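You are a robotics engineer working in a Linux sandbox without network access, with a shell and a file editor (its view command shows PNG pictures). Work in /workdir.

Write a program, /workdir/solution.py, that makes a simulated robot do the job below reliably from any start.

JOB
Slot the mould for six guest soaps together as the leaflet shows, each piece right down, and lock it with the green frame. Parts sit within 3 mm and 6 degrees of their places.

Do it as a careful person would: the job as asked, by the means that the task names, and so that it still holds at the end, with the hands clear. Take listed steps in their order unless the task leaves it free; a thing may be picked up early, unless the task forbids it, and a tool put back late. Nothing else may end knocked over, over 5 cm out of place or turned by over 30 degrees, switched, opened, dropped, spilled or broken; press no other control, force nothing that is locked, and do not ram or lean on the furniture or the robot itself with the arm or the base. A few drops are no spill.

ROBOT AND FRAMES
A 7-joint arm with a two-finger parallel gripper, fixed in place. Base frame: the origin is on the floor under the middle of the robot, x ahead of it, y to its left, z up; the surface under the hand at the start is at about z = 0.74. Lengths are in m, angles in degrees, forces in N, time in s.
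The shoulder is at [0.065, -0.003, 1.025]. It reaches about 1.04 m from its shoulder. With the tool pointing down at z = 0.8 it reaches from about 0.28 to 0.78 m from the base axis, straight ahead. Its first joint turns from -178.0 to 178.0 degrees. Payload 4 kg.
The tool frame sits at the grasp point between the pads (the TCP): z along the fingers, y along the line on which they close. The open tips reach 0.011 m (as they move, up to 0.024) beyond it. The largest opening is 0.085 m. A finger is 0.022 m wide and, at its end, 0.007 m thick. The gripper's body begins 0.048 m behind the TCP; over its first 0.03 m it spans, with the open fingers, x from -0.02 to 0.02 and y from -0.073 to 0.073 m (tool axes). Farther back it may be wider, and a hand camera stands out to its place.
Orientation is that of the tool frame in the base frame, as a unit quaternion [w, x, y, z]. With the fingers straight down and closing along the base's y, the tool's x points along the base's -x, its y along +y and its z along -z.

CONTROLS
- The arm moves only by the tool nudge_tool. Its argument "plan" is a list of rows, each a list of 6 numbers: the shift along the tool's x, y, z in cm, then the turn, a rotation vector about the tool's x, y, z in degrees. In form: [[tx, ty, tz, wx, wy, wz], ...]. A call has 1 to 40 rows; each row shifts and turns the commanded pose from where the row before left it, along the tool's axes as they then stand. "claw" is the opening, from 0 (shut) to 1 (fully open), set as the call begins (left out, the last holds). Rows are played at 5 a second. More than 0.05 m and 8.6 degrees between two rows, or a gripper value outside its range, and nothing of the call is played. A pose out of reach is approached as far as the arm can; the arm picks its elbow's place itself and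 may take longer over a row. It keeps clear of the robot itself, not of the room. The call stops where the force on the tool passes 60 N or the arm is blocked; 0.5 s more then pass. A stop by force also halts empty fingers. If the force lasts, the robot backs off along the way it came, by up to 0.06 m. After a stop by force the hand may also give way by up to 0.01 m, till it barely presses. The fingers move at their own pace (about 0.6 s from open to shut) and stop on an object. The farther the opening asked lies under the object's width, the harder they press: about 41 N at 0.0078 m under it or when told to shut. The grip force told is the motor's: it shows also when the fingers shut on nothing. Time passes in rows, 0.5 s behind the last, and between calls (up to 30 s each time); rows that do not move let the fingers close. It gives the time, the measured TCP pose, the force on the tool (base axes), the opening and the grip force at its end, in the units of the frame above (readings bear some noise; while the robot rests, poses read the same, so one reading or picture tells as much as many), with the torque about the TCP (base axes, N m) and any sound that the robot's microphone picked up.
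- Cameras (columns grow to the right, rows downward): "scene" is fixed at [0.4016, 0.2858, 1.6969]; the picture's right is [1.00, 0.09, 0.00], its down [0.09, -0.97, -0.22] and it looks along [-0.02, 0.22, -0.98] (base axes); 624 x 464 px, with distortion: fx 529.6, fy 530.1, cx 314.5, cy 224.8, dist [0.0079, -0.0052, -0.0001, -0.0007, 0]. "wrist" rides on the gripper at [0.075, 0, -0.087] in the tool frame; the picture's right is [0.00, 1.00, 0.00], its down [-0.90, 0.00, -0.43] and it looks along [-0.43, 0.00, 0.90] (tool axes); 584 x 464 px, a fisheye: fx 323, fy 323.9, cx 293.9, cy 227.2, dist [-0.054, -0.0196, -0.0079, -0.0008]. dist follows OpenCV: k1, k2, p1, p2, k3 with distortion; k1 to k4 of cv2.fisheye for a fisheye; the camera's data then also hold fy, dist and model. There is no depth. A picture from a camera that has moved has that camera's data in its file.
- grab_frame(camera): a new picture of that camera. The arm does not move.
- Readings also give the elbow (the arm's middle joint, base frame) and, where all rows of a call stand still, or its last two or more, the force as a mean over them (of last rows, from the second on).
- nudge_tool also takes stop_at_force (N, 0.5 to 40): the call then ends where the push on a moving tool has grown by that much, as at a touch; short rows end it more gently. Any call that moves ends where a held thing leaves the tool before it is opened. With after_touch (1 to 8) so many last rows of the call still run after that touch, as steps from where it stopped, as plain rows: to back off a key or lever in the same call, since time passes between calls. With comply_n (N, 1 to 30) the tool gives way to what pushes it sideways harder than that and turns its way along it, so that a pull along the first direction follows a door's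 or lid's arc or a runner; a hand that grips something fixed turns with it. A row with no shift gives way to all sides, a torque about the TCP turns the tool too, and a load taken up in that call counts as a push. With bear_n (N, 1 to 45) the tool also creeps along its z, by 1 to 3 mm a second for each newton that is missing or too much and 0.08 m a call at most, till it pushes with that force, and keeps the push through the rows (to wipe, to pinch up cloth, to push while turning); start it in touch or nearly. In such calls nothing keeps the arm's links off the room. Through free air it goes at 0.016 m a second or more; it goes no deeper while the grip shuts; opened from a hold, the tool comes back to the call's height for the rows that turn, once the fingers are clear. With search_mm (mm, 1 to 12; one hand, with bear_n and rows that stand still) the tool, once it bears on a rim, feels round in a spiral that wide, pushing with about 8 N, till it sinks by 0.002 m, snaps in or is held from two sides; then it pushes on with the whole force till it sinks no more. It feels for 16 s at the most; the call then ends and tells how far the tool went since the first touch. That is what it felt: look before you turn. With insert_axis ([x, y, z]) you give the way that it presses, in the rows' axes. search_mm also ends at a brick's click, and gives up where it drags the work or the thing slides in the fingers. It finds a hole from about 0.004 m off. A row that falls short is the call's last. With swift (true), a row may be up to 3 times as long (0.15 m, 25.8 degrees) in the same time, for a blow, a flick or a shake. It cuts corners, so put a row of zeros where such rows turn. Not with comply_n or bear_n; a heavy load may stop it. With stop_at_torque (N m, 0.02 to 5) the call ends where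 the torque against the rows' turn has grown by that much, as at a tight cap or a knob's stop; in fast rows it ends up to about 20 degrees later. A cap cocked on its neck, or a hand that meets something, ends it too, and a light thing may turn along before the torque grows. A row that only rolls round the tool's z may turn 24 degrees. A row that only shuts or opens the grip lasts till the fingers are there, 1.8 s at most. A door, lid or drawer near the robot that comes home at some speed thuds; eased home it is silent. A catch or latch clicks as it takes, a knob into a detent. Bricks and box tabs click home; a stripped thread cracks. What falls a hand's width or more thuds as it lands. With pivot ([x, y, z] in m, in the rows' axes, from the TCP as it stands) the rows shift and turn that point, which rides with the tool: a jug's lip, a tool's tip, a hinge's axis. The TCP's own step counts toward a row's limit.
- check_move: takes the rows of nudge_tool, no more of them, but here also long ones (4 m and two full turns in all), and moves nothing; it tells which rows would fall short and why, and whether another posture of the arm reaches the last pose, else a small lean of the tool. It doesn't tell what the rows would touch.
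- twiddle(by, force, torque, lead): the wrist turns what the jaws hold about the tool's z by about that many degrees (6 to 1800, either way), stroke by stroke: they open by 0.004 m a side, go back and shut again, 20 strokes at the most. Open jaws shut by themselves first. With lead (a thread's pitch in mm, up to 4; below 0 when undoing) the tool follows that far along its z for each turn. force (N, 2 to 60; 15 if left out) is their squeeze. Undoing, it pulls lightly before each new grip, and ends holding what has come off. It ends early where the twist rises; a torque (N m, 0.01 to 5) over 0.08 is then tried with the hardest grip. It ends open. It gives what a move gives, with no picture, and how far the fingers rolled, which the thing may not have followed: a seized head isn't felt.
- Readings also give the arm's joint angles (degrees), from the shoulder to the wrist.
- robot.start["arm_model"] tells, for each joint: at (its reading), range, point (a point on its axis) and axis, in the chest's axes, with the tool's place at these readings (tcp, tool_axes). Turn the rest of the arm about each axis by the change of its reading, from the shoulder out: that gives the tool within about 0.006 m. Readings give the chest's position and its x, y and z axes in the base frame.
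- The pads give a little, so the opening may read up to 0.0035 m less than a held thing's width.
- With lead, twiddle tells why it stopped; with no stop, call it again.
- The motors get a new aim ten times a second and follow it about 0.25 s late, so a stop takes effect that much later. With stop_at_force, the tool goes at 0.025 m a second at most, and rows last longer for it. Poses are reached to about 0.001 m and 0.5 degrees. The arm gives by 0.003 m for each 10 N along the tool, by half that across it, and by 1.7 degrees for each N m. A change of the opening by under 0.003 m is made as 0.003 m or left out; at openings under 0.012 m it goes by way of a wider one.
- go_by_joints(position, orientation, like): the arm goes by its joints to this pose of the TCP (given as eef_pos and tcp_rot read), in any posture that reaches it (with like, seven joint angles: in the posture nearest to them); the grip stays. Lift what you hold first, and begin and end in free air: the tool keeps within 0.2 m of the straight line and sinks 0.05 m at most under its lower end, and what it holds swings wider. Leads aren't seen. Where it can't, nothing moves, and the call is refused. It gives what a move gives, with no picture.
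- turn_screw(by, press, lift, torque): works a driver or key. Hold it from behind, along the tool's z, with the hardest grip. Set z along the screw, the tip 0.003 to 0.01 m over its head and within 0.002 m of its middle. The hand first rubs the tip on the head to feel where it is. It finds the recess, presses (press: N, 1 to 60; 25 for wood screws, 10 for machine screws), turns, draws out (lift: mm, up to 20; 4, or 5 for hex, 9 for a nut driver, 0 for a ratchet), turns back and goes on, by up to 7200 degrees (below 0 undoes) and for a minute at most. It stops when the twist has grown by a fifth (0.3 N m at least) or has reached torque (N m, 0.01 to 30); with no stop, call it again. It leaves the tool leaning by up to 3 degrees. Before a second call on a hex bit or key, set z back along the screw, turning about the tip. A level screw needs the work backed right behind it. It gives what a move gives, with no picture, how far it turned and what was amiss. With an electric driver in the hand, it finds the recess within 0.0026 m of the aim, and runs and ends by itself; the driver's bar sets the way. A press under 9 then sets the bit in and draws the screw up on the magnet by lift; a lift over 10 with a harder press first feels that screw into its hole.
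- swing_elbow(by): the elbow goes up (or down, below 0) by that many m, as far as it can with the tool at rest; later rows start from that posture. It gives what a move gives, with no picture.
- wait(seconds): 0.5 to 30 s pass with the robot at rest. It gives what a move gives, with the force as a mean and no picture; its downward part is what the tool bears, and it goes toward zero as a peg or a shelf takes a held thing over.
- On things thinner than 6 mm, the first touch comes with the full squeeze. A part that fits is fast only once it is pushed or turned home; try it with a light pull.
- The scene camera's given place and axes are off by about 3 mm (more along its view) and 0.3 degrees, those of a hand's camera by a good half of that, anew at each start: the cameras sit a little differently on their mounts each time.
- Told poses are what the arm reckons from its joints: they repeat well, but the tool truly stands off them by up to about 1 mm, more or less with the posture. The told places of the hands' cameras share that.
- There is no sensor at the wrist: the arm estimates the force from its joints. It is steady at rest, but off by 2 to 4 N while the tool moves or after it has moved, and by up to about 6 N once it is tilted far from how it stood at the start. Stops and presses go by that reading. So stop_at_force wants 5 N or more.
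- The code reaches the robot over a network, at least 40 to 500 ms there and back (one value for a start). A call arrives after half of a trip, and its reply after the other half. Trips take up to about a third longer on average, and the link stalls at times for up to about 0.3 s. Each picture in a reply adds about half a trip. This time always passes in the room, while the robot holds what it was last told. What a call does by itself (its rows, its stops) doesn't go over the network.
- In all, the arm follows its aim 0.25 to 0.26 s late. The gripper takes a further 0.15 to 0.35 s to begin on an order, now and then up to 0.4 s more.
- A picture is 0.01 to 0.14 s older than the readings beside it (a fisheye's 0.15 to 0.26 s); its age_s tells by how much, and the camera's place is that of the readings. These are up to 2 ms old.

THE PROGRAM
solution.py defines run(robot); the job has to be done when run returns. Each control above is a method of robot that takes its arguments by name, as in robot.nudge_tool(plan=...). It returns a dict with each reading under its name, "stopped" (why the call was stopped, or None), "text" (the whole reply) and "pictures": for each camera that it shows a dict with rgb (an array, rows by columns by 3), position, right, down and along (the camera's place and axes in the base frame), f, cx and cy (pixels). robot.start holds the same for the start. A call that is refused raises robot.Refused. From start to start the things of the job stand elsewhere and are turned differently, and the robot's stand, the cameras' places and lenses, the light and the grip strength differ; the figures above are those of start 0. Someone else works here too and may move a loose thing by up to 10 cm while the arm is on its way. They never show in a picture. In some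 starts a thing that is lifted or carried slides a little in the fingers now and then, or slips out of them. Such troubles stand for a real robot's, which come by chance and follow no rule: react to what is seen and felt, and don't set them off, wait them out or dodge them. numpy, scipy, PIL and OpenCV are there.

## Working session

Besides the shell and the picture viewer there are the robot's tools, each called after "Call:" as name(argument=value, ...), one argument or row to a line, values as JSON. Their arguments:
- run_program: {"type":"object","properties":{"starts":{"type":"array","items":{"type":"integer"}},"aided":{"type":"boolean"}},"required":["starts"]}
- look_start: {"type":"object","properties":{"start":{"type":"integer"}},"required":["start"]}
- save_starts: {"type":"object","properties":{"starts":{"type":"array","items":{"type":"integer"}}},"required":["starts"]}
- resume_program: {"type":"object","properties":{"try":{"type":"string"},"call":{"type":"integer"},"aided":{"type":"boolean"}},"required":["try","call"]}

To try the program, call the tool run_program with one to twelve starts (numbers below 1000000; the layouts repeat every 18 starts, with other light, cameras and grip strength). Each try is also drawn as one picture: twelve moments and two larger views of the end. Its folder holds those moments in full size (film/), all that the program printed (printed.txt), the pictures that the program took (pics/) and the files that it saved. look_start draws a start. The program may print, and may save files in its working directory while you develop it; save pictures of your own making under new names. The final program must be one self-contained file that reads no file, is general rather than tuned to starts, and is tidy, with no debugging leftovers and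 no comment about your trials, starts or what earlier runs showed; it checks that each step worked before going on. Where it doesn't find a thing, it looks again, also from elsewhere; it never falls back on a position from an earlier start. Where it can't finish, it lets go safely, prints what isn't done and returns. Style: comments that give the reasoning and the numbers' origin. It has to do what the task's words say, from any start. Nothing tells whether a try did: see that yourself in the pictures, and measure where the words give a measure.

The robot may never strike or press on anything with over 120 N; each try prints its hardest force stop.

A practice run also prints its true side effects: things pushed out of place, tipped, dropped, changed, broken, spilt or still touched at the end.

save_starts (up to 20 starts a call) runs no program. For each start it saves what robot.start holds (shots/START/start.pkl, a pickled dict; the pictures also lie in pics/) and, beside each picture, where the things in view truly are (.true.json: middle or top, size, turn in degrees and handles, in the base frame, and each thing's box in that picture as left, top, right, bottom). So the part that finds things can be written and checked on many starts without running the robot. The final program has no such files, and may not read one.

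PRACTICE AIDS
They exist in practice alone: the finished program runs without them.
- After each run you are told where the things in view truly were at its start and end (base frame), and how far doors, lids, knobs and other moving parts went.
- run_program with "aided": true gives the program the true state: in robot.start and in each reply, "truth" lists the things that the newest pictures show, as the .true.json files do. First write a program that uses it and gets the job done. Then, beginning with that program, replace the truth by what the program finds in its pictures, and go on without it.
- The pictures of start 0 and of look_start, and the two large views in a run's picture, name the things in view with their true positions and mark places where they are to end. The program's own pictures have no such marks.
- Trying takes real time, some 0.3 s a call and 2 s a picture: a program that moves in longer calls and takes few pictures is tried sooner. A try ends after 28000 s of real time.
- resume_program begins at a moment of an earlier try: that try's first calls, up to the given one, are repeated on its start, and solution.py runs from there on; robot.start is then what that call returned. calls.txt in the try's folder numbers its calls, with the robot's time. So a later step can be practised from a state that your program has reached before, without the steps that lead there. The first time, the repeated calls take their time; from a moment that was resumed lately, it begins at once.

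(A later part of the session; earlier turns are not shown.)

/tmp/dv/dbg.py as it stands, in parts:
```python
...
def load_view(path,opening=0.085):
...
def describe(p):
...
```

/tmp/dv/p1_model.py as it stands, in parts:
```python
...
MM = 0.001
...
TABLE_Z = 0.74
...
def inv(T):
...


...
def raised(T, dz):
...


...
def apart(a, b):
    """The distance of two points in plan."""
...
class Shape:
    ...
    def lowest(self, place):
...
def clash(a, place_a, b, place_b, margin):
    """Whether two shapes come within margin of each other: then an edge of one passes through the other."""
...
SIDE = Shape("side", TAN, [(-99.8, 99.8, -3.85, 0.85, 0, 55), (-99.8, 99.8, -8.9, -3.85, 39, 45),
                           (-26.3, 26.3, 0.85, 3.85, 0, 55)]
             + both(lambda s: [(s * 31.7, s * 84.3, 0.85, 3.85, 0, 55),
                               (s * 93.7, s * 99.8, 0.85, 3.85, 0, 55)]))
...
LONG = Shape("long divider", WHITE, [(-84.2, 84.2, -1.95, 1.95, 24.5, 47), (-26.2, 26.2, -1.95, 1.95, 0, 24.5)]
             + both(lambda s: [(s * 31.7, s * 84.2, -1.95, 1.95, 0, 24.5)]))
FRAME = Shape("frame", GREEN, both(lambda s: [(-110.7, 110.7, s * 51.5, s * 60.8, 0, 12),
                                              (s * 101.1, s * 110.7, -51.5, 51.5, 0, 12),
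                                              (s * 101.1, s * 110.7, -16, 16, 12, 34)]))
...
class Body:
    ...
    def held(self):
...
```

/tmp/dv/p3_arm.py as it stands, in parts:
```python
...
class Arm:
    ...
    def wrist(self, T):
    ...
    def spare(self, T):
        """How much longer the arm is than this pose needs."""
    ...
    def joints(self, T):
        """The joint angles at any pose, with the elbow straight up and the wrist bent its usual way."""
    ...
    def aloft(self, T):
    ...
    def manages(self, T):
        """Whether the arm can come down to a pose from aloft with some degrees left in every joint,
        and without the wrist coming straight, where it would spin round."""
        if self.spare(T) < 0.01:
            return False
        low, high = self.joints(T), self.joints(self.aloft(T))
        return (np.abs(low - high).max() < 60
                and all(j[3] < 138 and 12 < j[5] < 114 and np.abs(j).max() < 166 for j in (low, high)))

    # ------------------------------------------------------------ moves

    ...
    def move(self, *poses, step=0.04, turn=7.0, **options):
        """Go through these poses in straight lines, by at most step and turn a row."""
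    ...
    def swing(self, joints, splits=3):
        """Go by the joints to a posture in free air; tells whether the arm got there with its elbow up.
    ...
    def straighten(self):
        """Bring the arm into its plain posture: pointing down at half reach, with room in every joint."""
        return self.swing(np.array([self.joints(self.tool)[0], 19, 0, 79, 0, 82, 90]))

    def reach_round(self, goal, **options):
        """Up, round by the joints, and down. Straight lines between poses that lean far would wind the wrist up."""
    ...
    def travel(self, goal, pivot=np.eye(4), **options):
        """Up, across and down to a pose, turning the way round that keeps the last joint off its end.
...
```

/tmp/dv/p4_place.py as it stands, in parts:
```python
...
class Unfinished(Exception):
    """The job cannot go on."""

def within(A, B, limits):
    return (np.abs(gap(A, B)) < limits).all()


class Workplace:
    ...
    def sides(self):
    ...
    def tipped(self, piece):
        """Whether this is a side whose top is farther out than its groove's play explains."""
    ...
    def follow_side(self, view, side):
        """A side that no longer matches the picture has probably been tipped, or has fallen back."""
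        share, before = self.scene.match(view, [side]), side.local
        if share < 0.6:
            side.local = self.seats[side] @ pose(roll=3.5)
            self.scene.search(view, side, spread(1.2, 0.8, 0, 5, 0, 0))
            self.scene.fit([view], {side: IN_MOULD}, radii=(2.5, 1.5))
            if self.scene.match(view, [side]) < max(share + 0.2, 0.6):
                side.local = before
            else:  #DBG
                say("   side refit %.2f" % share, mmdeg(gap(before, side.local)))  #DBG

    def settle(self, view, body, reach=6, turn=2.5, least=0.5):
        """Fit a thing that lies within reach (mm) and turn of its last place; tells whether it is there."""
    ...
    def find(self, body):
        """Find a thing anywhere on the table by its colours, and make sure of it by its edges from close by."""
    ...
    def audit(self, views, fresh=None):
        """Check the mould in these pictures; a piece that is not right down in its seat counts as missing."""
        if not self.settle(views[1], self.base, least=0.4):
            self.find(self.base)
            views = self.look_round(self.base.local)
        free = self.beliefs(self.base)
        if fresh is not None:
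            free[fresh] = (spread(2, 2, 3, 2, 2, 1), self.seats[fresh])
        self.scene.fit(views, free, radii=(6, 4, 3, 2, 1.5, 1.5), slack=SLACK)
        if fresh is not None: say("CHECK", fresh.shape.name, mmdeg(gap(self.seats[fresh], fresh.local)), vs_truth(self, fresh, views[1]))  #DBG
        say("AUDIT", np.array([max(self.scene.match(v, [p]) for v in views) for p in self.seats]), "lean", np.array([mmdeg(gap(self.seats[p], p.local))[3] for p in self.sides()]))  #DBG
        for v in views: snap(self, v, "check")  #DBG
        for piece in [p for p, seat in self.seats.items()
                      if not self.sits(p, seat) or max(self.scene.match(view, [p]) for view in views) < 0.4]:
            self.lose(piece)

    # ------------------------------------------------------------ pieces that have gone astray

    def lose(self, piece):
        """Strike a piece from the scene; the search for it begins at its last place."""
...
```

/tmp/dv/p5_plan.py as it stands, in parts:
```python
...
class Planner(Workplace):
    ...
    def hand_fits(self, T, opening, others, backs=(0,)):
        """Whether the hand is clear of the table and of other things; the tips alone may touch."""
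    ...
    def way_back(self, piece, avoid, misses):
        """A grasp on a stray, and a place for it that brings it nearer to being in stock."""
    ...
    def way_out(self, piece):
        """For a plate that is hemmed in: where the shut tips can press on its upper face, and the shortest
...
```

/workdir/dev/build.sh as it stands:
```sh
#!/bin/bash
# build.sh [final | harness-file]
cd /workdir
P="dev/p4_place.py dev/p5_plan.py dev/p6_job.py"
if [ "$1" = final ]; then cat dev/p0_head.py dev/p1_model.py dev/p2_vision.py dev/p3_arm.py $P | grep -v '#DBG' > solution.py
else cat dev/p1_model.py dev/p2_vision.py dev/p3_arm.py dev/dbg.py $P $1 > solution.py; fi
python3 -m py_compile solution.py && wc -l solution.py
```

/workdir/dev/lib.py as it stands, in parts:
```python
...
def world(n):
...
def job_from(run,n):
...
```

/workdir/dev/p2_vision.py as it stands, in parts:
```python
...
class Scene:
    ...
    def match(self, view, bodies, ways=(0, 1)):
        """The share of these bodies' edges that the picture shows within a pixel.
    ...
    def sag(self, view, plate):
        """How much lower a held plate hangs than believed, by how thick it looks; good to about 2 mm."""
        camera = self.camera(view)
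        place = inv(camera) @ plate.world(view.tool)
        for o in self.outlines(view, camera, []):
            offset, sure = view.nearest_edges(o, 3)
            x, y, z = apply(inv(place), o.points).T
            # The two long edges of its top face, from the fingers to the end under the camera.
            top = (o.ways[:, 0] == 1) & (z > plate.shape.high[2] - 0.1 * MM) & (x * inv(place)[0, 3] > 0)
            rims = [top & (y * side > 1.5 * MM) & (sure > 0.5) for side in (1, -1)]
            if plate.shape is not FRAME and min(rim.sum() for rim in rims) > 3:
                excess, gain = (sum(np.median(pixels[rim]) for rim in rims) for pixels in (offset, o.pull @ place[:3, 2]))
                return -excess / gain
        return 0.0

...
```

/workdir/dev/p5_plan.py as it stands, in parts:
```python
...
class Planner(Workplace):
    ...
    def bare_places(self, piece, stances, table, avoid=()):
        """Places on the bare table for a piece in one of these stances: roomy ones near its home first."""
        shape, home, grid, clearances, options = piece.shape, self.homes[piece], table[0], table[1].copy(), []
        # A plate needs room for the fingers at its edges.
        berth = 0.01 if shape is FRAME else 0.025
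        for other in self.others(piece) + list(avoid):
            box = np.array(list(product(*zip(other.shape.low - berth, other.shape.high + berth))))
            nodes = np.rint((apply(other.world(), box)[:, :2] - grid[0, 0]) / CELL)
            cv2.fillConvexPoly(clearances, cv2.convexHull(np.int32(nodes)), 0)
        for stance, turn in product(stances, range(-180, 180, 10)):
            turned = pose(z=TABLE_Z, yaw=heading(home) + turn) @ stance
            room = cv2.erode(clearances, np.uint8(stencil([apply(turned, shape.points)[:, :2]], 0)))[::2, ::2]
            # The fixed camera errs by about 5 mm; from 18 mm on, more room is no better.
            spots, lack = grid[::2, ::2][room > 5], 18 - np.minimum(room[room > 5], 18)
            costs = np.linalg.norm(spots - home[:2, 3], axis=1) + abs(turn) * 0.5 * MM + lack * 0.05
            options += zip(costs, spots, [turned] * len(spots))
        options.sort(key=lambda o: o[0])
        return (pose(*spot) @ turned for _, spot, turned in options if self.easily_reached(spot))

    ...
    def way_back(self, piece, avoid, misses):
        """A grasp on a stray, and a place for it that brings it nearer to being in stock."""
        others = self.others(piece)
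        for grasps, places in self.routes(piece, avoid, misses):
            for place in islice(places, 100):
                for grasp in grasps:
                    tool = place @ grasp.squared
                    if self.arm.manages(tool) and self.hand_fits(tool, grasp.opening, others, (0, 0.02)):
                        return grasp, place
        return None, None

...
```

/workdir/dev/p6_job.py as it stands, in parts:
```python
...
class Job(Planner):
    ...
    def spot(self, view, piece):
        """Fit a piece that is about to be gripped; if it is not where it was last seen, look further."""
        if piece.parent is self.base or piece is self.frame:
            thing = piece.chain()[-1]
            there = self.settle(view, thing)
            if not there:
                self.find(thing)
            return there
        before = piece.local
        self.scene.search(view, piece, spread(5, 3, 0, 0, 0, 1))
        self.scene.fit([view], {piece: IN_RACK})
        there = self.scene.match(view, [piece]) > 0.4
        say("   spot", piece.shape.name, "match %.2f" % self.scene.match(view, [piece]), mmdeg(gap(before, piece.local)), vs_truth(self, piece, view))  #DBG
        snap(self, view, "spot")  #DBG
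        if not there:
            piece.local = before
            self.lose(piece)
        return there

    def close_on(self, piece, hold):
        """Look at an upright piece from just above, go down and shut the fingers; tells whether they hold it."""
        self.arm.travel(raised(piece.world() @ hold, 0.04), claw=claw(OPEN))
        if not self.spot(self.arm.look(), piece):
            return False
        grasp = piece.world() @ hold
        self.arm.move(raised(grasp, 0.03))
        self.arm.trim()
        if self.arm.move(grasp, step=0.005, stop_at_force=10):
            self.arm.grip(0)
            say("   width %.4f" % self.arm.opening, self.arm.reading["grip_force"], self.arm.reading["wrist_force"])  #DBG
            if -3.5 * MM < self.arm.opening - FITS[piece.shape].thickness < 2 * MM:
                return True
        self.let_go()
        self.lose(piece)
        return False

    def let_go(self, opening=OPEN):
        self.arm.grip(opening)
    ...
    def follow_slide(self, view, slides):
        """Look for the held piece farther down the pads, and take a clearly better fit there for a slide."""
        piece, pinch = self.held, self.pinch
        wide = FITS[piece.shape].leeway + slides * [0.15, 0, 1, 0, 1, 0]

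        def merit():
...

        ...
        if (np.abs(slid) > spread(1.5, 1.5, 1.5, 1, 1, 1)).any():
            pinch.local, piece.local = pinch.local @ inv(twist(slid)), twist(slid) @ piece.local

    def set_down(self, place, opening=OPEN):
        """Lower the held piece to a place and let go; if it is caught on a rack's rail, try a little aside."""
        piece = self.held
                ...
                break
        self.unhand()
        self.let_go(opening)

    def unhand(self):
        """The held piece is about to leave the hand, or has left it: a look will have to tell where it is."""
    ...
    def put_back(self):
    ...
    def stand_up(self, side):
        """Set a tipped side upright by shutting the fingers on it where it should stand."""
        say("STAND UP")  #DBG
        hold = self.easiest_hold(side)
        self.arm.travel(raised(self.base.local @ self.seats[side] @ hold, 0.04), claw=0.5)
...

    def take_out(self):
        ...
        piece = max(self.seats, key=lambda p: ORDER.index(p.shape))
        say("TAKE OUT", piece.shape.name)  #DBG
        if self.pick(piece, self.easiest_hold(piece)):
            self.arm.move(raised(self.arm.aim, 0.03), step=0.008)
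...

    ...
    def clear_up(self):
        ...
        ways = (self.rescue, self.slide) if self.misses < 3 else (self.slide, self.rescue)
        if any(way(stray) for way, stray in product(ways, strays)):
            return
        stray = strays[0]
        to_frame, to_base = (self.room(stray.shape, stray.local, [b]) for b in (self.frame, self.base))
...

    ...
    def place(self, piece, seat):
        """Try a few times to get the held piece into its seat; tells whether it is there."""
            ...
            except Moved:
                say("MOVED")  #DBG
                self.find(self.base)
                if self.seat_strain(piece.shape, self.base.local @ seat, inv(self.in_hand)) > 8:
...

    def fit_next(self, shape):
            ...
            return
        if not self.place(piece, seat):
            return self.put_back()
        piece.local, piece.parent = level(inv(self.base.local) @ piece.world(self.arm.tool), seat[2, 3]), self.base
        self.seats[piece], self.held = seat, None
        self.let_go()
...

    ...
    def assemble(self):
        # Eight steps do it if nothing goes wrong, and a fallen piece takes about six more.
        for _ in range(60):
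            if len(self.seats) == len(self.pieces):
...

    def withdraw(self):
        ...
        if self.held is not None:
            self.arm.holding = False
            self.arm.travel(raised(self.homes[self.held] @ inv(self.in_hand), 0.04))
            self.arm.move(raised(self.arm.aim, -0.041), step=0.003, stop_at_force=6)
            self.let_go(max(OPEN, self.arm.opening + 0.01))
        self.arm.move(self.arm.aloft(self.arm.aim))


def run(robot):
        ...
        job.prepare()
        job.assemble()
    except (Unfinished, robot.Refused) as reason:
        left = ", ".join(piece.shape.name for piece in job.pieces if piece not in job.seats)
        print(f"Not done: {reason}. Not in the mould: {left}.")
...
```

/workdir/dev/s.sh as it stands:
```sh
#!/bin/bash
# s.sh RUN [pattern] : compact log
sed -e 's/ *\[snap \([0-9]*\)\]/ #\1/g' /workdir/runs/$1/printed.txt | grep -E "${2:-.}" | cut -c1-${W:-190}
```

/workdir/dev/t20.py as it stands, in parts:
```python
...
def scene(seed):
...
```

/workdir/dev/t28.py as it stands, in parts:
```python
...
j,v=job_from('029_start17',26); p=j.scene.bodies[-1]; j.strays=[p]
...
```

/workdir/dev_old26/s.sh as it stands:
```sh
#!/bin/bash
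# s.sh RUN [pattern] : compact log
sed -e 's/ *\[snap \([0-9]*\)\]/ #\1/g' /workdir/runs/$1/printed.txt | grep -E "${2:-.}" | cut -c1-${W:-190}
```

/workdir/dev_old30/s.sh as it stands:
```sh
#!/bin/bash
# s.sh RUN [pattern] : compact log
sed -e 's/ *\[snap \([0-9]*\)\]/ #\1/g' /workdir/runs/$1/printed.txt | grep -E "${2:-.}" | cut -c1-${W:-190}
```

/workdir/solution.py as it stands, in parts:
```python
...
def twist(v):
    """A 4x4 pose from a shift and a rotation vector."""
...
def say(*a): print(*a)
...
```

```bash
cd /workdir; rm -rf dev_old33; cp -r dev dev_old33; python3 - <<'EOF'
import re
def sub(path, old, new):
    s = open(path).read()
    assert s.count(old) == 1, (path, old, s.count(old))
    open(path, "w").write(s.replace(old, new))

# 1
sub("dev/p3_arm.py", '''        """Whether the arm can come down to a pose from aloft with some degrees left in every joint,
        and without the wrist coming straight, where it would spin round."""
        if self.spare(T) < 0.01:
            return False
        low, high = self.joints(T), self.joints(self.aloft(T))
        return (np.abs(low - high).max() < 60
                and all(j[3] < 138 and 12 < j[5] < 114 and np.abs(j).max() < 166 for j in (low, high)))
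''', '''        """Whether the arm can come down to a pose from aloft with some degrees left in every joint,
        and without the wrist coming straight, where it would spin round. Moves by the joints don't go
        behind the shoulder."""
        if self.spare(T) < 0.01 or self.wrist(T)[0] < 0:
            return False
        low, high = self.joints(T), self.joints(self.aloft(T))
        return (np.abs(low - high).max() < 60
                and all(j[3] < 138 and 12 < j[5] < 114 and np.abs(j).max() < 166 for j in (low, high)))
''')
sub("dev/p3_arm.py", "self.swing(np.array([self.joints(self.tool)[0], 19, 0, 79, 0, 82, 90]))",
    "self.swing(np.array([np.clip(self.joints(self.tool)[0], -85, 85), 19, 0, 79, 0, 82, 90]))")

# 2
sub("dev/p6_job.py", '''            self.arm.holding = False
            self.arm.travel(raised(self.homes[self.held] @ inv(self.in_hand), 0.04))
            self.arm.move(raised(self.arm.aim, -0.041), step=0.003, stop_at_force=6)
''', '''            self.arm.holding = False
            home = raised(self.homes[self.held] @ inv(self.in_hand), 0.04)
            if self.arm.manages(home):
                self.arm.reach_round(home)
            height = self.held.shape.lowest(self.held.world(self.arm.tool)) - TABLE_Z
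            self.arm.move(raised(self.arm.aim, -height), step=0.003, stop_at_force=6)
''')

# 3
sub("dev/p5_plan.py", '''            options += zip(costs, spots, [turned] * len(spots))
''', '''            # The best in each 4 cm square will do: where the arm fails, it would fail next to it too.
            order = np.argsort(costs)
            firsts = np.unique(spots[order] // 0.04, axis=0, return_index=True)[1]
            options += [(costs[n], spots[n], turned) for n in order[firsts]]
''')
sub("dev/p5_plan.py", '''            for place in islice(places, 100):
                for grasp in grasps:
                    tool = place @ grasp.squared
                    if self.arm.manages(tool) and self.hand_fits(tool, grasp.opening, others, (0, 0.02)):
                        return grasp, place
''', '''            for place, grasp in product(islice(places, 1500), grasps):
                tool = place @ grasp.squared
                if self.arm.manages(tool) and self.hand_fits(tool, grasp.opening, others, (0, 0.02)):
                    return grasp, place
''')

# 4
sub("dev/p6_job.py", '''        if any(way(stray) for way, stray in product(ways, strays)):
            return
''', '''        for way, stray in product(ways, strays):
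            spot = stray.local[:3, 3]
            if way(stray):
                # It may have borne or hidden its neighbours.
                for other in [p for p in self.strays if apart(p.local[:3, 3], spot) < 0.15]:
                    self.lose(other)
                return
''')
sub("dev/p6_job.py", "for _ in range(60):", "for _ in range(80):")

# 5
sub("dev/p4_place.py", '''            if self.scene.match(view, [side]) < max(share + 0.2, 0.6):
                side.local = before
''', '''            # With the frame round it, a side has no room to tip; the frame's own edges were taken for it.
            if (self.scene.match(view, [side]) < max(share + 0.2, 0.6)
                    or clash(SIDE, side.world(), FRAME, self.frame.world(view.tool), -MM)):
                side.local = before
''')
sub("dev/p2_vision.py", '''                excess, gain = (sum(np.median(pixels[rim]) for rim in rims) for pixels in (offset, o.pull @ place[:3, 2]))
                return -excess / gain
''', '''                excess, gain = (sum(np.median(v[rim]) for rim in rims) for v in (offset, o.pull @ place[:3, 2]))
                return -excess / gain
''')
EOF
dev/build.sh; cat dev/lib.py; cat dev/t28.py; cat dev/dbg.py
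```

```text
2083 solution.py
import sys,time
for f in ('p1_model','p2_vision','p3_arm','dbg','p4_place','p5_plan','p6_job'): exec(compile(open(f'/workdir/dev/{f}.py').read(),f,'exec'))
class R:
    Refused=Exception
def world(n):
    r=R(); r.start=pickle.load(open(f'/workdir/shots/{n}/start.pkl','rb')); j=Job(r)
    T=json.load(open(glob.glob(f'/workdir/shots/{n}/pics/*scene.true.json')[0]))
    T=T if isinstance(T,list) else T['things']
    g=lambda name:[t for t in T if t['name']==name]
    b=g('mould base')[0]; j.base.local=pose(*b['centre'][:2],.74,b['yaw'])
    f=g('clamping frame')[0]; j.frame.local=pose(*f['centre'][:2],.74,f['yaw'])
    l=np.array(g('long divider')[0]['centre'][:2]); ss=sorted([np.array(t['centre'][:2]) for t in g('mould side')],key=lambda c:np.linalg.norm(c-l))
    d=l-ss[0]; yaw=np.degrees(np.arctan2(d[1],d[0]))-90
    j.racks[0].local=pose(*l,.74,yaw)@pose(y=-.044)
    e=np.mean([t['centre'][:2] for t in g('mould end')],0); s=np.mean([t['centre'][:2] for t in g('short divider')],0); d=s-e
    j.racks[1].local=pose(*(e+s)/2,.74,np.degrees(np.arctan2(d[1],d[0]))-90)
    for p in j.pieces[:-1]: p.local,p.parent=p.world(),None
    j.homes={p:p.local for p in j.pieces}
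    return j,r,T
def seat_up_to(j,k):
    """seat the first k pieces in leaflet order"""
    todo=sorted(j.pieces,key=lambda p:ORDER.index(p.shape))
    for p in todo[:k]:
        s=j.free_seats(p.shape)[0][0]; j.seats[p]=s; p.local,p.parent=s,j.base
    return todo[k] if k<8 else None
def snapfile(run,n): return (glob.glob(f'/workdir/runs/{run}/snap{n:03d}.pkl')+glob.glob(f'/workdir/runs/{run}/*/snap{n:03d}.pkl'))[0]
def job_from(run,n):
    sc,v=unsnap(snapfile(run,n)); j,_,_=world(int(run.split('start')[1])%18)
    j.scene=sc; b=sc.bodies; j.base=b[0]; j.racks=b[1:3]; old=j.pieces; j.pieces=b[3:]; j.frame=next((p for p in b if p.shape is FRAME),None)
    j.homes={p:next(o.local for o in old if o.shape is p.shape) for p in j.pieces}
    for p in j.pieces:
        if p.parent is j.base:
            cands=[s@pose(yaw=a) for k,ss in STEPS if k is p.shape for s in ss for a in (0,180)]
            j.seats[p]=min(cands,key=lambda s:np.linalg.norm(gap(s,p.local)*[1,1,1,.1,.1,.1]))
        if p.parent is HAND: j.held=p
    return j,v
def sheet(ims,cols,name='a'):
    while len(ims)%cols: ims.append(ims[0]*0)
    cv2.imwrite(f'/workdir/pics/{name}.png',np.vstack([np.hstack(ims[i:i+cols]) for i in range(0,len(ims),cols)]))
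def evid(t):
    e=t.evidence; return cv2.resize(np.uint8(np.dstack([np.clip(-e,0,1)*120,np.clip(e,0,1)*255,np.clip(e,0,1)*255])),None,fx=2,fy=2,interpolation=0)
exec(open('/workdir/dev/lib.py').read())
j,v=job_from('029_start17',26); p=j.scene.bodies[-1]; j.strays=[p]
j.homes[p]=pose(0.428,0.478,0.746,45)
L=next(b for b in j.pieces if b.shape is LONG)
print(describe(p)); print(describe(L))
def fake_table(j):
    def f():
        grid=plan_grid(j.base.local[:2,3]); R2=j.racks[0].local
        rad=(j.base.local[:2,3]-j.arm.shoulder[:2]); ax=R2[:2,0]*np.sign(R2[:2,0]@rad)
        d=(grid-R2[:2,3])@ax
        return grid,np.uint8(np.clip(np.minimum(d+.15,.22-d)*1e3,0,99))
    return f
j.clearances=fake_table(j)
t=time.time(); g,place=j.way_back(p,[],0); print(time.time()-t)
print(g and (g.cost,g.opening,g.width,g.squared[:3,3]*1e3,g.squared[:3,2], (p.local@g.entry)[:3,2]), place)
print(j.way_out(p))
cv2.imwrite('/workdir/pics/a.png',overlay(j.scene,v))
import json,pickle,glob,os
np.set_printoptions(suppress=True,precision=2,linewidth=160)
def mmdeg(v): return np.r_[v[:3]*1e3,np.degrees(v[3:])]
def load_view(path,opening=0.085):
    d=json.load(open(path[:-4]+'.json')); d={k:(np.array(v) if isinstance(v,list) else v) for k,v in d.items()}
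    d['rgb']=cv2.imread(path)[:,:,::-1]; return View(d,camera_pose(d),opening)
def overlay(sc,view,k=2):
    vis=cv2.resize((view.rgb[:,:,::-1]*255).astype('u1'),None,fx=k,fy=k,interpolation=cv2.INTER_CUBIC)
    for o in sc.outlines(view,sc.camera(view),sc.bodies):
        off,c=view.nearest_edges(o,2)
        for a,f,cc,w in zip(o.pixels,off,c,o.weight):
            col=(255,80,0) if w<0.15 else (0,255,255) if cc<.5 else (0,255,0) if abs(f)<0.7 else (0,0,255)
            cv2.circle(vis,tuple(np.round(((a+0.5)*k-0.5)*8).astype(int)),8,col,-1,cv2.LINE_AA,3)
    return vis
def say(*a): print(*a)
SNAP=[0]
def snap(job,view,tag):
    SNAP[0]+=1
    d=dict(lens={k:v for k,v in view.lens.items()},opening=view.opening,told=view.told,mount=job.scene.mount,tag=tag,truth=getattr(view,'truth',None),
           bodies=[(b.shape.name,b.world(np.eye(4)) if b.held() else b.local,None if b.parent is None else 'hand' if b.held() else job.scene.bodies.index(b.parent)) for b in job.scene.bodies])
    d['lens']['rgb']=cv2.imencode('.png',np.asarray(view.lens['rgb']))[1].tobytes()
    pickle.dump(d,open('snap%03d.pkl'%SNAP[0],'wb')); print('      [snap %d]'%SNAP[0],end=' ')
def unsnap(path):
    d=pickle.load(open(path,'rb')); d['lens']['rgb']=cv2.imdecode(np.frombuffer(d['lens']['rgb'],'u1'),1)
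    sc=Scene(); sc.mount=d['mount']; sh={s.name:s for s in (BASE,SIDE,END,SHORT,LONG,FRAME,LONG_RACK,SHORT_RACK)}
    sc.bodies=[Body(sh[n],l) for n,l,p in d['bodies']]
    for b,(n,l,p) in zip(sc.bodies,d['bodies']): b.parent=None if p is None else HAND if p=='hand' else sc.bodies[p]
    v=View(d['lens'],d['told'] if 'told' in d else camera_pose(d['lens']),d['opening'])
    if 'seat' in d: v.tool=v.told@inv(d['seat'])
    v.truth=d.get('truth')
    return sc,v
LANDED=False
NAMES={'base':'mould base','side':'mould side','end':'mould end','frame':'clamping frame'}
def vs_truth(job,piece,view):
    t=getattr(view,'truth',None)
    if not t: return ''
    W=piece.world(view.tool); c=apply(W,(piece.shape.low+piece.shape.high)/2)
    ts=[x for x in t if x['name']==NAMES.get(piece.shape.name,piece.shape.name)]
    if not ts: return 'T:none'
    x=min(ts,key=lambda x:np.linalg.norm(np.array(x['centre'])-c))
    return 'T:%s tilt %s'%(np.round(W[:3,:3].T@(np.array(x['centre'])-c)*1e3,1),x.get('tilt'))

def describe(p):
    W=p.world(); return 'at %s low %.1f x^ %.2f y^ %.2f z^ %.2f'%(apply(W,p.shape.middle).round(3).tolist(),(p.shape.lowest(W)-TABLE_Z)*1e3,W[2,0],W[2,1],W[2,2])
```

```bash
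cd /workdir; W=220 dev/s.sh 030_start11 'RESCUE|SLIDE|RECOVERED|make out|DROP|Not done|TAKE|refused|grasps|shelves|LOSE' | tail -70; cat dev/t21.py
```

```text
DROPPED None [0.5006, 0.4725, 0.885] 142.3
LOSE side
   make out side [0.17 0.06 0.16 0.13] at [0.501, 0.473, 0.858] low 90.0 x^ 0.01 y^ 0.00 z^ 1.00 T:[ 31.7  -6.4 -93.6] tilt 40
   make out side [0.17 0.06 0.16 0.13 0.28 0.88 0.66 0.33 0.28 0.88 0.66 0.33] at [0.468, 0.478, 0.765] low -0.6 x^ -0.00 y^ -0.63 z^ 0.77 T:[-0.2 -0.2  0.2] tilt 40
 #21 #22 #23 RECOVERED side stray
 #25 #26 #27 LOSE side
   make out side [0.49 0.57 0.59 0.31] at [0.554, 0.392, 0.776] low 7.2 x^ 0.00 y^ -0.23 z^ 0.97 T:[-1.5  7.2  2. ] tilt 7
   make out side [0.49 0.57 0.59 0.31 0.37 0.41 0.7  0.35 0.71 0.27 0.45 0.35] at [0.549, 0.386, 0.775] low 7.2 x^ -0.00 y^ -0.12 z^ 0.99 T:[ 0.4 -0.3  0.6] tilt 7
 #31 #32 #33 RECOVERED side seated
 #35 #36 #37    grasps [4.3 4.8 5.6 5.6 5.7 5.7 5.8 6.2 6.3 5.6 5.7 6.2 6.8 6.8 6.2 6.8 6.3 7.  7.1 7.1]
RESCUE side opening 30 cost 4.3 tilt 24 to [0.325, 0.509, 0.746] up 1.00 clock 240.3
LOSE side
   make out side [0.79 0.52 0.5  0.51] at [0.324, 0.511, 0.773] low 5.6 x^ -0.00 y^ 0.00 z^ 1.00 T:[-0.4  0.1 -0.1] tilt 0
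 #42 #43 #44 RECOVERED side stock
DROPPED None [0.5618, 0.2982, 0.8843] 458.7
LOSE end
   make out end [ 0.05 -0.01  0.05 -0.01] at [0.563, 0.298, 0.861] low 95.1 x^ 0.06 y^ 0.04 z^ 1.00 T:[-87.7  13.9 -78. ] tilt 0
   make out end [ 0.05 -0.01  0.05 -0.01  0.96  0.96  0.96  0.96  0.96  0.96  0.96  0.96] at [0.586, 0.225, 0.754] low -0.3 x^ -0.21 y^ 0.98 z^ -0.02 T:[0.4 0.5 0.8] tilt 91
 #74 #75 #76 RECOVERED end stray
 #78 #79 #80    grasps [11.47 13.47 13.47 12.97 14.97 15.47 14.97 15.47 16.97 16.97]
RESCUE end opening 30 cost 11.5 tilt 59 to [0.591, 0.158, 0.746] up 1.00 clock 505.6
 #83    swing refused [  14.   30.    0.   75.   -0.   75. -149.]
   swing refused [35. 32.  0. 70. 26. 84.  4.]
   swing refused [  14.   30.    0.   75.   -0.   75. -149.]
LOSE end
   make out end [0.77 0.7  0.77 0.7 ] at [0.591, 0.157, 0.77] low 6.0 x^ 0.00 y^ -0.01 z^ 1.00 T:[ 0.1 -0.7 -0.7] tilt 180
 #85 #86 #87 RECOVERED end stock
DROPPED None [0.566, 0.4139, 0.8849] 784.2
LOSE long divider
   make out long divider [0.12 0.03 0.12 0.03] at [0.566, 0.416, 0.863] low 99.4 x^ -0.00 y^ -0.07 z^ 1.00 T:[  63.8   67.4 -106.7] tilt 115
   make out long divider [0.12 0.03 0.12 0.03 0.97 0.81 0.97 0.81 0.59 0.48 0.59 0.48 0.81 0.97 0.81 0.97] at [0.485, 0.383, 0.752] low 0.3 x^ 0.00 y^ 0.92 z^ -0.40 T:[-0.3  0.3 -0.3] tilt 115
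 #126 #127 #128 RECOVERED long divider stray
 #130 #131 #132    grasps []
   grasps []
   grasps [11.7 11.7 12.5 12.5 13.2 13.2 14.  14. ]
TAKE OUT short divider
LOSE short divider
LOSE long divider
   make out long divider [0.93 0.71 0.93 0.71] at [0.485, 0.384, 0.752] low -0.1 x^ 0.00 y^ -0.91 z^ -0.42 T:[ 0.5 -0.1 -0.5] tilt 115
 #135 #136 #137 RECOVERED long divider stray
   make out short divider [0.97 0.83 0.97 0.83] at [0.709, 0.213, 0.769] low 5.6 x^ 0.00 y^ -0.12 z^ 0.99 T:[ 0.4 -0.3 -0.2] tilt 7
 #138 #139 #140 RECOVERED short divider stock
 #142 #143 #144    grasps []
   grasps []
   grasps [11.7 11.7 12.5 12.5 13.2 13.2 14.  14. ]
RESCUE long divider opening 30 cost 11.7 tilt 52 to [0.256, 0.362, 0.788] up -0.60 clock 1013.6
 #147    swing refused [100.  12.   0. 127.  70.  52. 144.]
   swing refused [100.  12.   0. 127.  70.  52. 144.]
   swing refused [100.  12.   0. 127.  70.  52. 144.]
   swing refused [100.  12.   0. 127.  70.  52. 144.]
   swing refused [100.  12.   0. 127.  70.  52. 144.]
   swing refused [104.   8.   0. 102.  35.  67. 117.]
   swing refused [101.   8.   0.  88.  18.  74. 103.]
   swing refused [98.  9.  0. 82.  9. 78. 97.]
exec(open('/workdir/dev/t20.py').read().split("if __name__")[0])
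res=pickle.load(open('/tmp/drops.pkl','rb'))
def fake_table(j):
    def f():
        grid=plan_grid(j.base.local[:2,3]); R=inv(j.racks[0].local); R2=j.racks[0].local
        # work area: table edge 0.14 before the long rack's middle, leaflet 0.2 behind; nothing else
        rad=(j.base.local[:2,3]-j.arm.shoulder[:2]); ax=R2[:2,0]*np.sign(R2[:2,0]@rad)
        d=(grid-R2[:2,3])@ax
        return grid,np.uint8(np.clip(np.minimum(d+.15,.22-d)*1e3,0,99))
    return f
def route_of(j,p):
    g,place=j.way_back(p,[],0)
    if g is not None:
        if p.shape is FRAME: return 'frame'
        return 'rack' if place[2,2]>.95 and abs(place[2,3]-.746)<.002 else 'shelf' if p.shape.lowest(place)>.756 else 'table'
    if j.way_out(p)[0] is not None: return 'slide'
def ev(r):
    seed,out,u=r; j,p,k,strays=restore(seed,out); j.clearances=fake_table(j); t=time.process_time(); log=[]
    d='%s k%d u%.2f n%d %s'%(p.shape.name,k,u,len(strays),describe(p))
    for s in list(strays):
        seat=next((q for q in chain(*j.free_seats(s.shape)) if j.sits(s,q)),None)
        if seat is not None: j.seats[s]=seat; s.local,s.parent=inv(j.base.local)@s.local,j.base; strays.remove(s); log.append('seated')
        elif s.shape is FRAME and within(level(s.local,TABLE_Z),s.local,spread(1,1,2,2,2,1)) or any(within(j.homes[s]@pose(yaw=a),s.local,spread(20,3,2.5,12,2,3)) for a in (0,180)): strays.remove(s); log.append('stock')
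    while strays:
        for s in sorted(strays,key=lambda p:-apply(p.local,p.shape.middle)[2]):
            r=route_of(j,s)
            if r: log.append(r); s.local=j.homes[s]; strays.remove(s); break
        else:
            s=strays[0]
            if j.frame not in strays and 'park' not in log and j.room(s.shape,s.local,[j.frame])<.08:
                log.append('park'); j.frame.local=j.homes[j.frame]=pose(-.3,.5,.74); continue
            if not j.seats or j.room(s.shape,s.local,[j.base])>.03: log.append('none'); d+=' || '+strays[0].shape.name+' '+describe(strays[0]); break
            s=max(j.seats,key=lambda p:ORDER.index(p.shape)); j.seats.pop(s); s.local,s.parent=j.homes[s],None; log.append('out')
    return seed,log,d,time.process_time()-t
if __name__=='__main__':
    sel=[int(a) for a in sys.argv[1:]]
    R=Pool(2).map(ev,[r for r in res if not sel or r[0] in sel],1)
    from collections import Counter
    print(Counter(x for r in R for x in r[1]),'max time %.1f'%max(r[3] for r in R))
    print(Counter('none' if 'none' in r[1] else 'out' if 'out' in r[1] else 'ok' for r in R))
    for r in R:
        if 'none' in r[1] or 'out' in r[1] or sel: print(r[0],r[2],' '.join(r[1]),'%.0fs'%r[3])
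    pickle.dump(R,open('/tmp/routes.pkl','wb'))
```

```bash
cd /workdir; cat > dev/t31.py <<'EOF'
exec(open('/workdir/dev/lib.py').read())
for n in (235,236,238,239):
    j,v=job_from('030_start17',n)
    for s in j.sides():
        s.local=j.seats[s]
    if j.held is not None: print('held',j.held.shape.name)
    print(n, j.settle(v,j.base,reach=4,turn=1.5,least=0.2), [j.tipped(s) for s in j.sides()], [round(j.scene.match(v,[s]),2) for s in j.sides()])
EOF
mkdir -p /tmp/scratch; cd /tmp/scratch; python3 /workdir/dev/t31.py; nproc
```

```text
held frame
   settle base match 0.79 moved [-0.23 -0.01 -0.04  0.01 -0.01  0.01]
      [snap 1] 235 True [np.False_, np.False_] [np.float64(0.76), np.float64(0.9)]
held frame
   side refit 0.37 [ 0.24 -0.65 -0.02 -0.43  0.03  0.06]
   settle base match 0.73 moved [-0.38 -0.07 -0.17  0.02  0.   -0.02]
      [snap 2] 236 True [np.False_, np.False_] [np.float64(0.82), np.float64(0.92)]
   side refit 0.51 [ 1.07  0.94  0.05  1.19 -0.01  0.  ]
   side refit 0.53 [-1.07 -0.32 -0.11 -0.57  0.01  0.1 ]
   settle base match 0.90 moved [ 0.14  0.01  0.02 -0.02  0.02 -0.02]
      [snap 3] 238 True [np.False_, np.False_] [np.float64(0.85), np.float64(0.86)]
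   settle base match 0.89 moved [-0.32 -0.01  0.03  0.    0.07 -0.01]
      [snap 4] 239 True [np.False_, np.False_] [np.float64(0.86), np.float64(0.9)]
2
```

```bash
cd /workdir; cat > dev/t31.py <<'EOF'
exec(open('/workdir/dev/lib.py').read())
j0,v0=job_from('030_start17',235)
j,v=job_from('030_start17',236)
print('as recorded',[j.tipped(s) for s in j.sides()],[clash(SIDE,s.world(),FRAME,j.frame.world(v.tool),-MM) for s in j.sides()], (inv(j.base.local)@j.frame.world(v.tool))[:3,3])
j.base.local=j0.base.local
for s,s0 in zip(j.seats,j0.seats): s.local=s0.local
print(j.settle(v,j.base,reach=4,turn=1.5,least=0.2), [j.tipped(s) for s in j.sides()], [round(j.scene.match(v,[s]),2) for s in j.sides()])
EOF
cat > dev/t32.py <<'EOF'
exec(open('/workdir/dev/lib.py').read())
for n,pics in ((131,(495,498,503,508)),(144,(575,578,583,588))):
    j,v=job_from('030_start11',n)
    p=next(b for b in j.pieces if b.shape is LONG); j.strays=[p]
    print(describe(p), len(j.seats))
    views=[load_view('/workdir/runs/030_start11/pics/%03d_scene.png'%k) for k in pics]
    j.survey=lambda: views
    t=time.time(); g,place=j.way_back(p,[],0); print('time',time.time()-t)
    if g is not None:
        print(g.cost,g.opening,place[:3,3],place[2,:3],j.arm.joints(place@g.squared).round(), j.arm.joints(p.local@g.entry).round())
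    t=time.time(); print(j.way_out(p), time.time()-t)
EOF
cd /tmp/scratch; python3 /workdir/dev/t31.py; python3 /workdir/dev/t32.py
```

```text
as recorded [np.True_, np.False_] [np.True_, np.False_] [-0.    0.    0.05]
   settle base match 0.84 moved [ 0.09  0.04  0.33 -0.03  0.03  0.02]
      [snap 1] True [np.False_, np.False_] [np.float64(0.89), np.float64(0.95)]
at [0.485, 0.383, 0.752] low 0.5 x^ 0.00 y^ 0.92 z^ -0.40 6
   grasps []
   grasps []
   grasps [11.7 11.7 12.5 12.5 13.2 13.2 14.  14. ]
time 3.9548027515411377
11.7 0.03 [0.43 0.57 0.79] [ 0.22  0.77 -0.6 ] [ 73.  53.   0. 100. 117.  32. -58.] [ 67.  54.   0. 121. 125.  50. -75.]
(None, None) 3.1322383880615234
at [0.485, 0.384, 0.752] low 0.2 x^ 0.00 y^ -0.91 z^ -0.42 5
   grasps []
   grasps []
   grasps [11.7 11.7 12.5 12.5 13.2 13.2 14.  14. ]
time 2.526538133621216
11.7 0.03 [0.43 0.57 0.79] [-0.22 -0.77 -0.6 ] [ 76.  55.   0.  92.  95.  37. -45.] [ 67.  53.   0. 121. 124.  48. -73.]
(None, None) 2.0367186069488525
```

```bash
cd /tmp/scratch; ls /tmp/drops.pkl && cp /tmp/routes.pkl /tmp/routes_old.pkl; timeout 575 python3 /workdir/dev/t21.py > /tmp/t21.out 2>&1; tail -30 /tmp/t21.out
```

```text
/tmp/drops.pkl
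Counter({'rack': 232, 'shelf': 62, 'table': 41, 'frame': 39, 'slide': 21, 'stock': 20, 'out': 14, 'park': 10, 'seated': 9, 'none': 4}) max time 40.9
Counter({'ok': 279, 'out': 5, 'none': 4})
4 short divider k5 u0.61 n4 at [0.504, 0.322, 0.763] low 16.0 x^ 0.11 y^ 0.99 z^ 0.00 rack rack rack out shelf 16s
25 short divider k4 u0.00 n1 at [0.605, 0.152, 0.759] low 6.0 x^ -0.00 y^ 0.89 z^ 0.46 || short divider at [0.605, 0.152, 0.759] low 6.0 x^ -0.00 y^ 0.89 z^ 0.46 park none 9s
30 side k0 u0.51 n2 at [0.485, 0.52, 0.761] low -0.0 x^ -0.00 y^ 0.70 z^ 0.72 || side at [0.485, 0.52, 0.761] low -0.0 x^ -0.00 y^ 0.70 z^ 0.72 stock park none 17s
41 short divider k5 u0.92 n3 at [0.486, 0.439, 0.763] low 16.0 x^ -0.12 y^ 0.99 z^ 0.00 rack rack out shelf 18s
154 end k2 u0.79 n1 at [0.528, 0.491, 0.76] low 16.0 x^ 0.00 y^ 1.00 z^ 0.00 park out table 9s
177 short divider k5 u0.38 n1 at [0.659, 0.334, 0.763] low -0.0 x^ -0.00 y^ 0.37 z^ 0.93 park out out rack 11s
213 side k1 u0.85 n1 at [0.635, 0.463, 0.762] low -0.0 x^ 0.08 y^ -0.95 z^ -0.28 || side at [0.635, 0.463, 0.762] low -0.0 x^ 0.08 y^ -0.95 z^ -0.28 out none 7s
276 short divider k5 u0.07 n1 at [0.634, 0.226, 0.755] low -0.0 x^ 0.00 y^ 0.83 z^ -0.56 park out out slide 11s
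282 long divider k6 u0.21 n1 at [0.457, 0.447, 0.756] low -0.0 x^ 0.00 y^ -0.82 z^ 0.58 || long divider at [0.457, 0.447, 0.756] low -0.0 x^ 0.00 y^ -0.82 z^ 0.58 out out out out out out none 41s
```

```bash
cd /workdir; ls runs | tail -12; ls runs/027_start44 | grep -v snap; head -c 1500 runs/027_start44/calls.txt; echo; tail -3 runs/027_start44/calls.txt | cut -c1-300; tail -5 runs/027_start44/printed.txt | cut -c1-250; df -h /workdir | tail -1
```

```text
025_start6
026_start6
027_start44
027_start48
028_start3
028_start7
029_start16
029_start17
030_start11
030_start17
031_start11
032_start11
calls.txt
film
film.png
pics
printed.txt
solution.py
1 3.4 s go_by_joints
2 4.8 s nudge_tool
3 6.0 s wait
4 6.1 s grab_frame
5 11.4 s nudge_tool
6 12.6 s wait
7 12.7 s grab_frame
8 17.2 s nudge_tool
9 18.3 s wait
10 18.5 s grab_frame
11 22.6 s nudge_tool
12 23.7 s wait
13 23.9 s grab_frame
14 28.0 s nudge_tool
15 29.1 s wait
16 29.2 s grab_frame
17 31.1 s wait
18 31.2 s grab_frame
19 36.4 s nudge_tool
20 37.6 s wait
21 37.7 s grab_frame
22 39.3 s wait
23 39.4 s grab_frame
24 45.3 s nudge_tool
25 46.4 s wait
26 46.5 s grab_frame
27 48.7 s wait
28 48.9 s grab_frame
29 50.7 s wait
30 50.9 s grab_frame
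31 58.0 s nudge_tool
32 59.2 s wait
33 59.4 s grab_frame
34 61.3 s wait
35 61.4 s grab_frame
36 66.0 s nudge_tool
37 67.2 s wait
38 67.3 s grab_frame
39 68.6 s nudge_tool
40 70.8 s nudge_tool
41 72.0 s nudge_tool
42 73.6 s nudge_tool
43 76.8 s nudge_tool
44 77.9 s wait
45 78.0 s grab_frame
46 80.5 s nudge_tool
47 81.6 s wait
48 81.7 s grab_frame
49 83.9 s nudge_tool
50 85.0 s wait
51 85.2 s grab_frame
52 87.4 s nudge_tool
53 88.5 s wait
54 88.7 s grab_frame
55 90.8 s nudge_tool
56 92.0 s wait
57 92.1 s grab_frame
58 94.3 s nudge_tool
59 95.5 s wait
60 95.6 s grab_frame
61 97.1 s nudge_tool
62 98.5 s nudge_tool
63 99.6 s wait
64 99.7 s grab_frame
65 101.2 s nudge_tool
66 102.8 s nudge_tool
67 103.9 s wait
68 104.0 s grab_frame
69 105.6 s nudge_tool
70 107.1 s nudge_tool
71 108.2 s wait
72 108.3 s grab_frame
73 110.3 s nudge_tool
74 111.4 s wait
75 111.5 s grab_frame
76 114.3 s wait
77 114.4 s grab_frame
78 119.0 s nudge_tool
79 120.2 
376 561.8 s wait
377 562.0 s grab_frame
378 566.6 s nudge_tool
   TOOLDIFF [ 0.81 -0.12  0.09  0.03  0.06  0.11]
   settle base match 0.93 moved [ 0.12  0.24  0.11 -0.09 -0.01 -0.07]
      [snap 98] CHECK frame [-0.52 -0.63 -0.15 -0.04 -0.1   0.09] 
AUDIT [0.85 0.9  0.99 0.86 0.83 0.94 1.   0.89] lean [ 0.08 -0.24]
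      [snap 99]       [snap 100] 
/dev/vda        252G  4.3G   77G   6% /
```

```bash
cd /workdir; python3 - <<'EOF'
def sub(path, old, new):
    s = open(path).read()
    assert s.count(old) == 1, (path, old, s.count(old))
    open(path, "w").write(s.replace(old, new))
sub("dev/p4_place.py", '''def within(A, B, limits):
''', '''def report(body, mishap):
    print(f"The {body.shape.name} {mishap}.")


def within(A, B, limits):
''')
sub("dev/p4_place.py", '''        if not self.settle(views[1], self.base, least=0.4):
            self.find(self.base)
''', '''        if not self.settle(views[1], self.base, least=0.4):
            report(self.base, "is not where it was last seen")
            self.find(self.base)
''')
sub("dev/p4_place.py", '''for view in views) < 0.4]:
            self.lose(piece)
''', '''for view in views) < 0.4]:
            report(piece, "is not seen right down in its seat")
            self.lose(piece)
''')
sub("dev/p6_job.py", '''            if not there:
                self.find(thing)
''', '''            if not there:
                report(thing, "is not where it was last seen")
                self.find(thing)
''')
sub("dev/p6_job.py", '''        if not there:
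            piece.local = before
''', '''        if not there:
            report(piece, "is not where it was last seen")
            piece.local = before
''')
sub("dev/p6_job.py", '''                return True
        self.let_go()
        self.lose(piece)
        return False
''', '''                return True
        report(piece, "could not be gripped")
        self.let_go()
        self.lose(piece)
        return False
''')
sub("dev/p6_job.py", '''            pinch.local, piece.local = pinch.local @ inv(twist(slid)), twist(slid) @ piece.local
''', '''            pinch.local, piece.local = pinch.local @ inv(twist(slid)), twist(slid) @ piece.local
        if slid[2] > 2.5 * MM:
            report(piece, f"has slid by {slid[2] / MM:.0f} mm in the fingers")
''')
sub("dev/p6_job.py", '''        say("STAND UP")  #DBG
''', '''        report(side, "has tipped and is set upright")
''')
sub("dev/p6_job.py", '''        say("TAKE OUT", piece.shape.name)  #DBG
''', '''        report(piece, "is in the way and is taken out again")
''')
sub("dev/p6_job.py", '''                say("MOVED")  #DBG
''', '''                report(self.base, "is not where it was last seen")
''')
sub("dev/p6_job.py", '''        if not self.place(piece, seat):
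            return self.put_back()
''', '''        if not self.place(piece, seat):
            report(piece, "did not go in and is put back")
            return self.put_back()
''')
sub("dev/p6_job.py", '''  #DBG
                self.unhand()
        raise Unfinished("too many''', '''  #DBG
                report(self.held, "has slipped out of the fingers")
                self.unhand()
        raise Unfinished("too many''')
sub("dev/p6_job.py", '''        job.assemble()
''', '''        job.assemble()
        print("The mould is together and locked.")
''')
EOF
dev/build.sh final; awk 'length>120' solution.py; python3 dev/lint.py solution.py | grep -v shadows; grep -n -i -E 'start [0-9]|trial|run [0-9]|say\(|snap\(|mmdeg|truth|earlier' solution.py; sed -n '/^class Job/,$p' solution.py | head -150
```

```text
2012 solution.py
unused globals {'_', 'run'}
unused attrs set()
1737:        """Undo the latest step, which stands in the way of an earlier one."""
class Job(Planner):
    def __init__(self, robot):
        super().__init__(robot)
        # A held piece hangs on the pinch, which lies between the pads with its z pointing down the piece.
        self.pinch, self.anchor = Body(None, PADS, HAND), PADS
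        self.held, self.width, self.misses = None, 0.0, 0

    # ------------------------------------------------------------ taking and setting down

    @property
    def in_hand(self):
        return self.held.world(np.eye(4))

    def spot(self, view, piece):
        """Fit a piece that is about to be gripped; if it is not where it was last seen, look further."""
        if piece.parent is self.base or piece is self.frame:
            thing = piece.chain()[-1]
            there = self.settle(view, thing)
            if not there:
                report(thing, "is not where it was last seen")
                self.find(thing)
            return there
        before = piece.local
        self.scene.search(view, piece, spread(5, 3, 0, 0, 0, 1))
        self.scene.fit([view], {piece: IN_RACK})
        there = self.scene.match(view, [piece]) > 0.4
        if not there:
            report(piece, "is not where it was last seen")
            piece.local = before
            self.lose(piece)
        return there

    def close_on(self, piece, hold):
        """Look at an upright piece from just above, go down and shut the fingers; tells whether they hold it."""
        self.arm.travel(raised(piece.world() @ hold, 0.04), claw=claw(OPEN))
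        if not self.spot(self.arm.look(), piece):
            return False
        grasp = piece.world() @ hold
        self.arm.move(raised(grasp, 0.03))
        self.arm.trim()
        if self.arm.move(grasp, step=0.005, stop_at_force=10):
            self.arm.grip(0)
            if -3.5 * MM < self.arm.opening - FITS[piece.shape].thickness < 2 * MM:
                return True
        report(piece, "could not be gripped")
        self.let_go()
        self.lose(piece)
        return False

    def let_go(self, opening=OPEN):
        self.arm.grip(opening)
        self.arm.move(self.arm.aim @ pose(z=-0.045), step=0.015)

    def take(self, piece, in_hand, width):
        self.seats.pop(piece, None)
        self.pinch.local = self.anchor = PADS @ pose(pitch=np.arctan2(-in_hand[0, 2], -in_hand[2, 2]) / DEG)
        piece.parent, piece.local = self.pinch, inv(self.anchor) @ in_hand
        self.held, self.arm.holding, self.width = piece, True, width

    def pick(self, piece, hold):
        if not self.close_on(piece, hold):
            return False
        # The pads square the piece up between them; within their plane it stays as it stood.
        stood = gap(self.arm.tool @ PADS, piece.world() @ hold @ PADS) * IN_PLANE
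        self.take(piece, PADS @ twist(stood) @ inv(hold @ PADS), self.arm.opening)
        self.arm.move(raised(self.arm.aim, 0.025), step=0.008)
        return True

    def watch_held(self, view, slides=None):
        """Fit the held piece near its last place. Where it hangs clear, slides tells how far to look besides."""
        piece, pinch, leeway = self.held, self.pinch, FITS[self.held.shape].leeway
        if piece.shape is SIDE:
            # If its ledge slides out from between the pads, they close up and centre it anew.
            piece.local, self.width = piece.local @ pose(y=(self.arm.opening - self.width) / 2), self.arm.opening
        pinch.local = self.anchor
        self.scene.search(view, pinch, spread(0, 0, 3, 0, 0, 0))
        self.scene.fit([view], {pinch: (leeway, self.anchor)}, radii=(3, 2, 1.5, 1.5))
        if slides is not None:
            self.follow_slide(view, slides)

    def follow_slide(self, view, slides):
        """Look for the held piece farther down the pads, and take a clearly better fit there for a slide."""
        piece, pinch = self.held, self.pinch
        wide = FITS[piece.shape].leeway + slides * [0.15, 0, 1, 0, 1, 0]

        def merit():
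            # A plate's ends are easily confused with edges behind them, but then its thickness looks wrong.
            return self.scene.match(view, [piece]) - 0.1 * max(0, abs(self.scene.sag(view, piece)) / MM - 2)

        tries = [(merit() + 0.1, pinch.local)]
        pinch.local = pinch.local @ pose(z=0.005)
        for _ in range(2):
            pinch.local = pinch.local @ pose(z=self.scene.sag(view, piece))
        # First close to where its thickness puts it, then at all places at which the pads could still hold it.
        for start, limits in (pinch.local, slides / [3, 1, 3, 1, 1, 1]), (self.anchor @ pose(z=0.01), slides):
            pinch.local = start
            for scale in (1, 0.4):
                self.scene.search(view, pinch, limits * scale)
            self.scene.fit([view], {pinch: (wide, self.anchor)}, radii=(3, 2, 1.5, 1.5))
            tries.append((merit(), pinch.local))
        pinch.local = max(tries, key=lambda t: t[0])[1]
        slid = gap(self.anchor, pinch.local) * IN_PLANE
        if (np.abs(slid) > spread(1.5, 1.5, 1.5, 1, 1, 1)).any():
            pinch.local, piece.local = pinch.local @ inv(twist(slid)), twist(slid) @ piece.local
        if slid[2] > 2.5 * MM:
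            report(piece, f"has slid by {slid[2] / MM:.0f} mm in the fingers")

    def set_down(self, place, opening=OPEN):
        """Lower the held piece to a place and let go; if it is caught on a rack's rail, try a little aside."""
        piece = self.held
        if not self.arm.reach_round(raised(place @ inv(self.in_hand), 0.04)):
            raise Unfinished(f"a {piece.shape.name} could not be carried back")
        if place[2, 2] > 0.9:
            view = self.arm.look()
            self.watch_held(view, spread(5, 0, 14, 0, 8, 0))
        for across, turn in ((0, 0), (0.8, 0), (-0.8, 0), (0, 0.6), (0, -0.6), (1.6, 0), (-1.6, 0), (0, 0)):
            goal = place @ pose(y=across * MM, yaw=turn) @ inv(self.in_hand)
            self.arm.move(raised(goal, 0.018), step=0.008, stop_at_force=10)
            self.arm.trim()
            self.arm.move(raised(goal, -MM), step=0.003, stop_at_force=6)
            # The rails are 12 mm high.
            if self.arm.tool[2, 3] < goal[2, 3] + 6 * MM:
                break
        self.unhand()
        self.let_go(opening)

    def unhand(self):
        """The held piece is about to leave the hand, or has left it: a look will have to tell where it is."""
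        self.lose(self.held)
        self.held, self.arm.holding = None, False

    def put_back(self):
        self.set_down(min((self.homes[self.held] @ pose(yaw=turn) for turn in (0, 180)),
                          key=lambda place: self.strain(raised(place @ inv(self.in_hand), 0.04))))

    # ------------------------------------------------------------ putting things right

    def stand_up(self, side):
        """Set a tipped side upright by shutting the fingers on it where it should stand."""
        report(side, "has tipped and is set upright")
        hold = self.easiest_hold(side)
        self.arm.travel(raised(self.base.local @ self.seats[side] @ hold, 0.04), claw=0.5)
        if self.spot(self.arm.look(), side) and self.tipped(side):
            if self.arm.move(self.base.local @ self.seats[side] @ hold, step=0.005, stop_at_force=10):
                self.arm.grip(0)
                side.local = self.seats[side]
            self.let_go()
            self.settle(self.arm.look(), self.base)

    def take_out(self):
```

```bash
cd /workdir; cp solution.py /tmp/solution_final1.py; md5sum solution.py; ls runs | sed 's/.*_start//' | sort -n | uniq -c | tr '\n' ';'
```

```text
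750a1e56dfe841fd968838954ee6c1bc  solution.py
      2 0;      1 1;      3 2;      1 3;      4 4;      2 5;      7 6;      1 7;      2 8;      6 9;      3 11;      1 12;      7 13;      1 16;      2 17;      1 26;      1 30;      1 44;      1 48;
```

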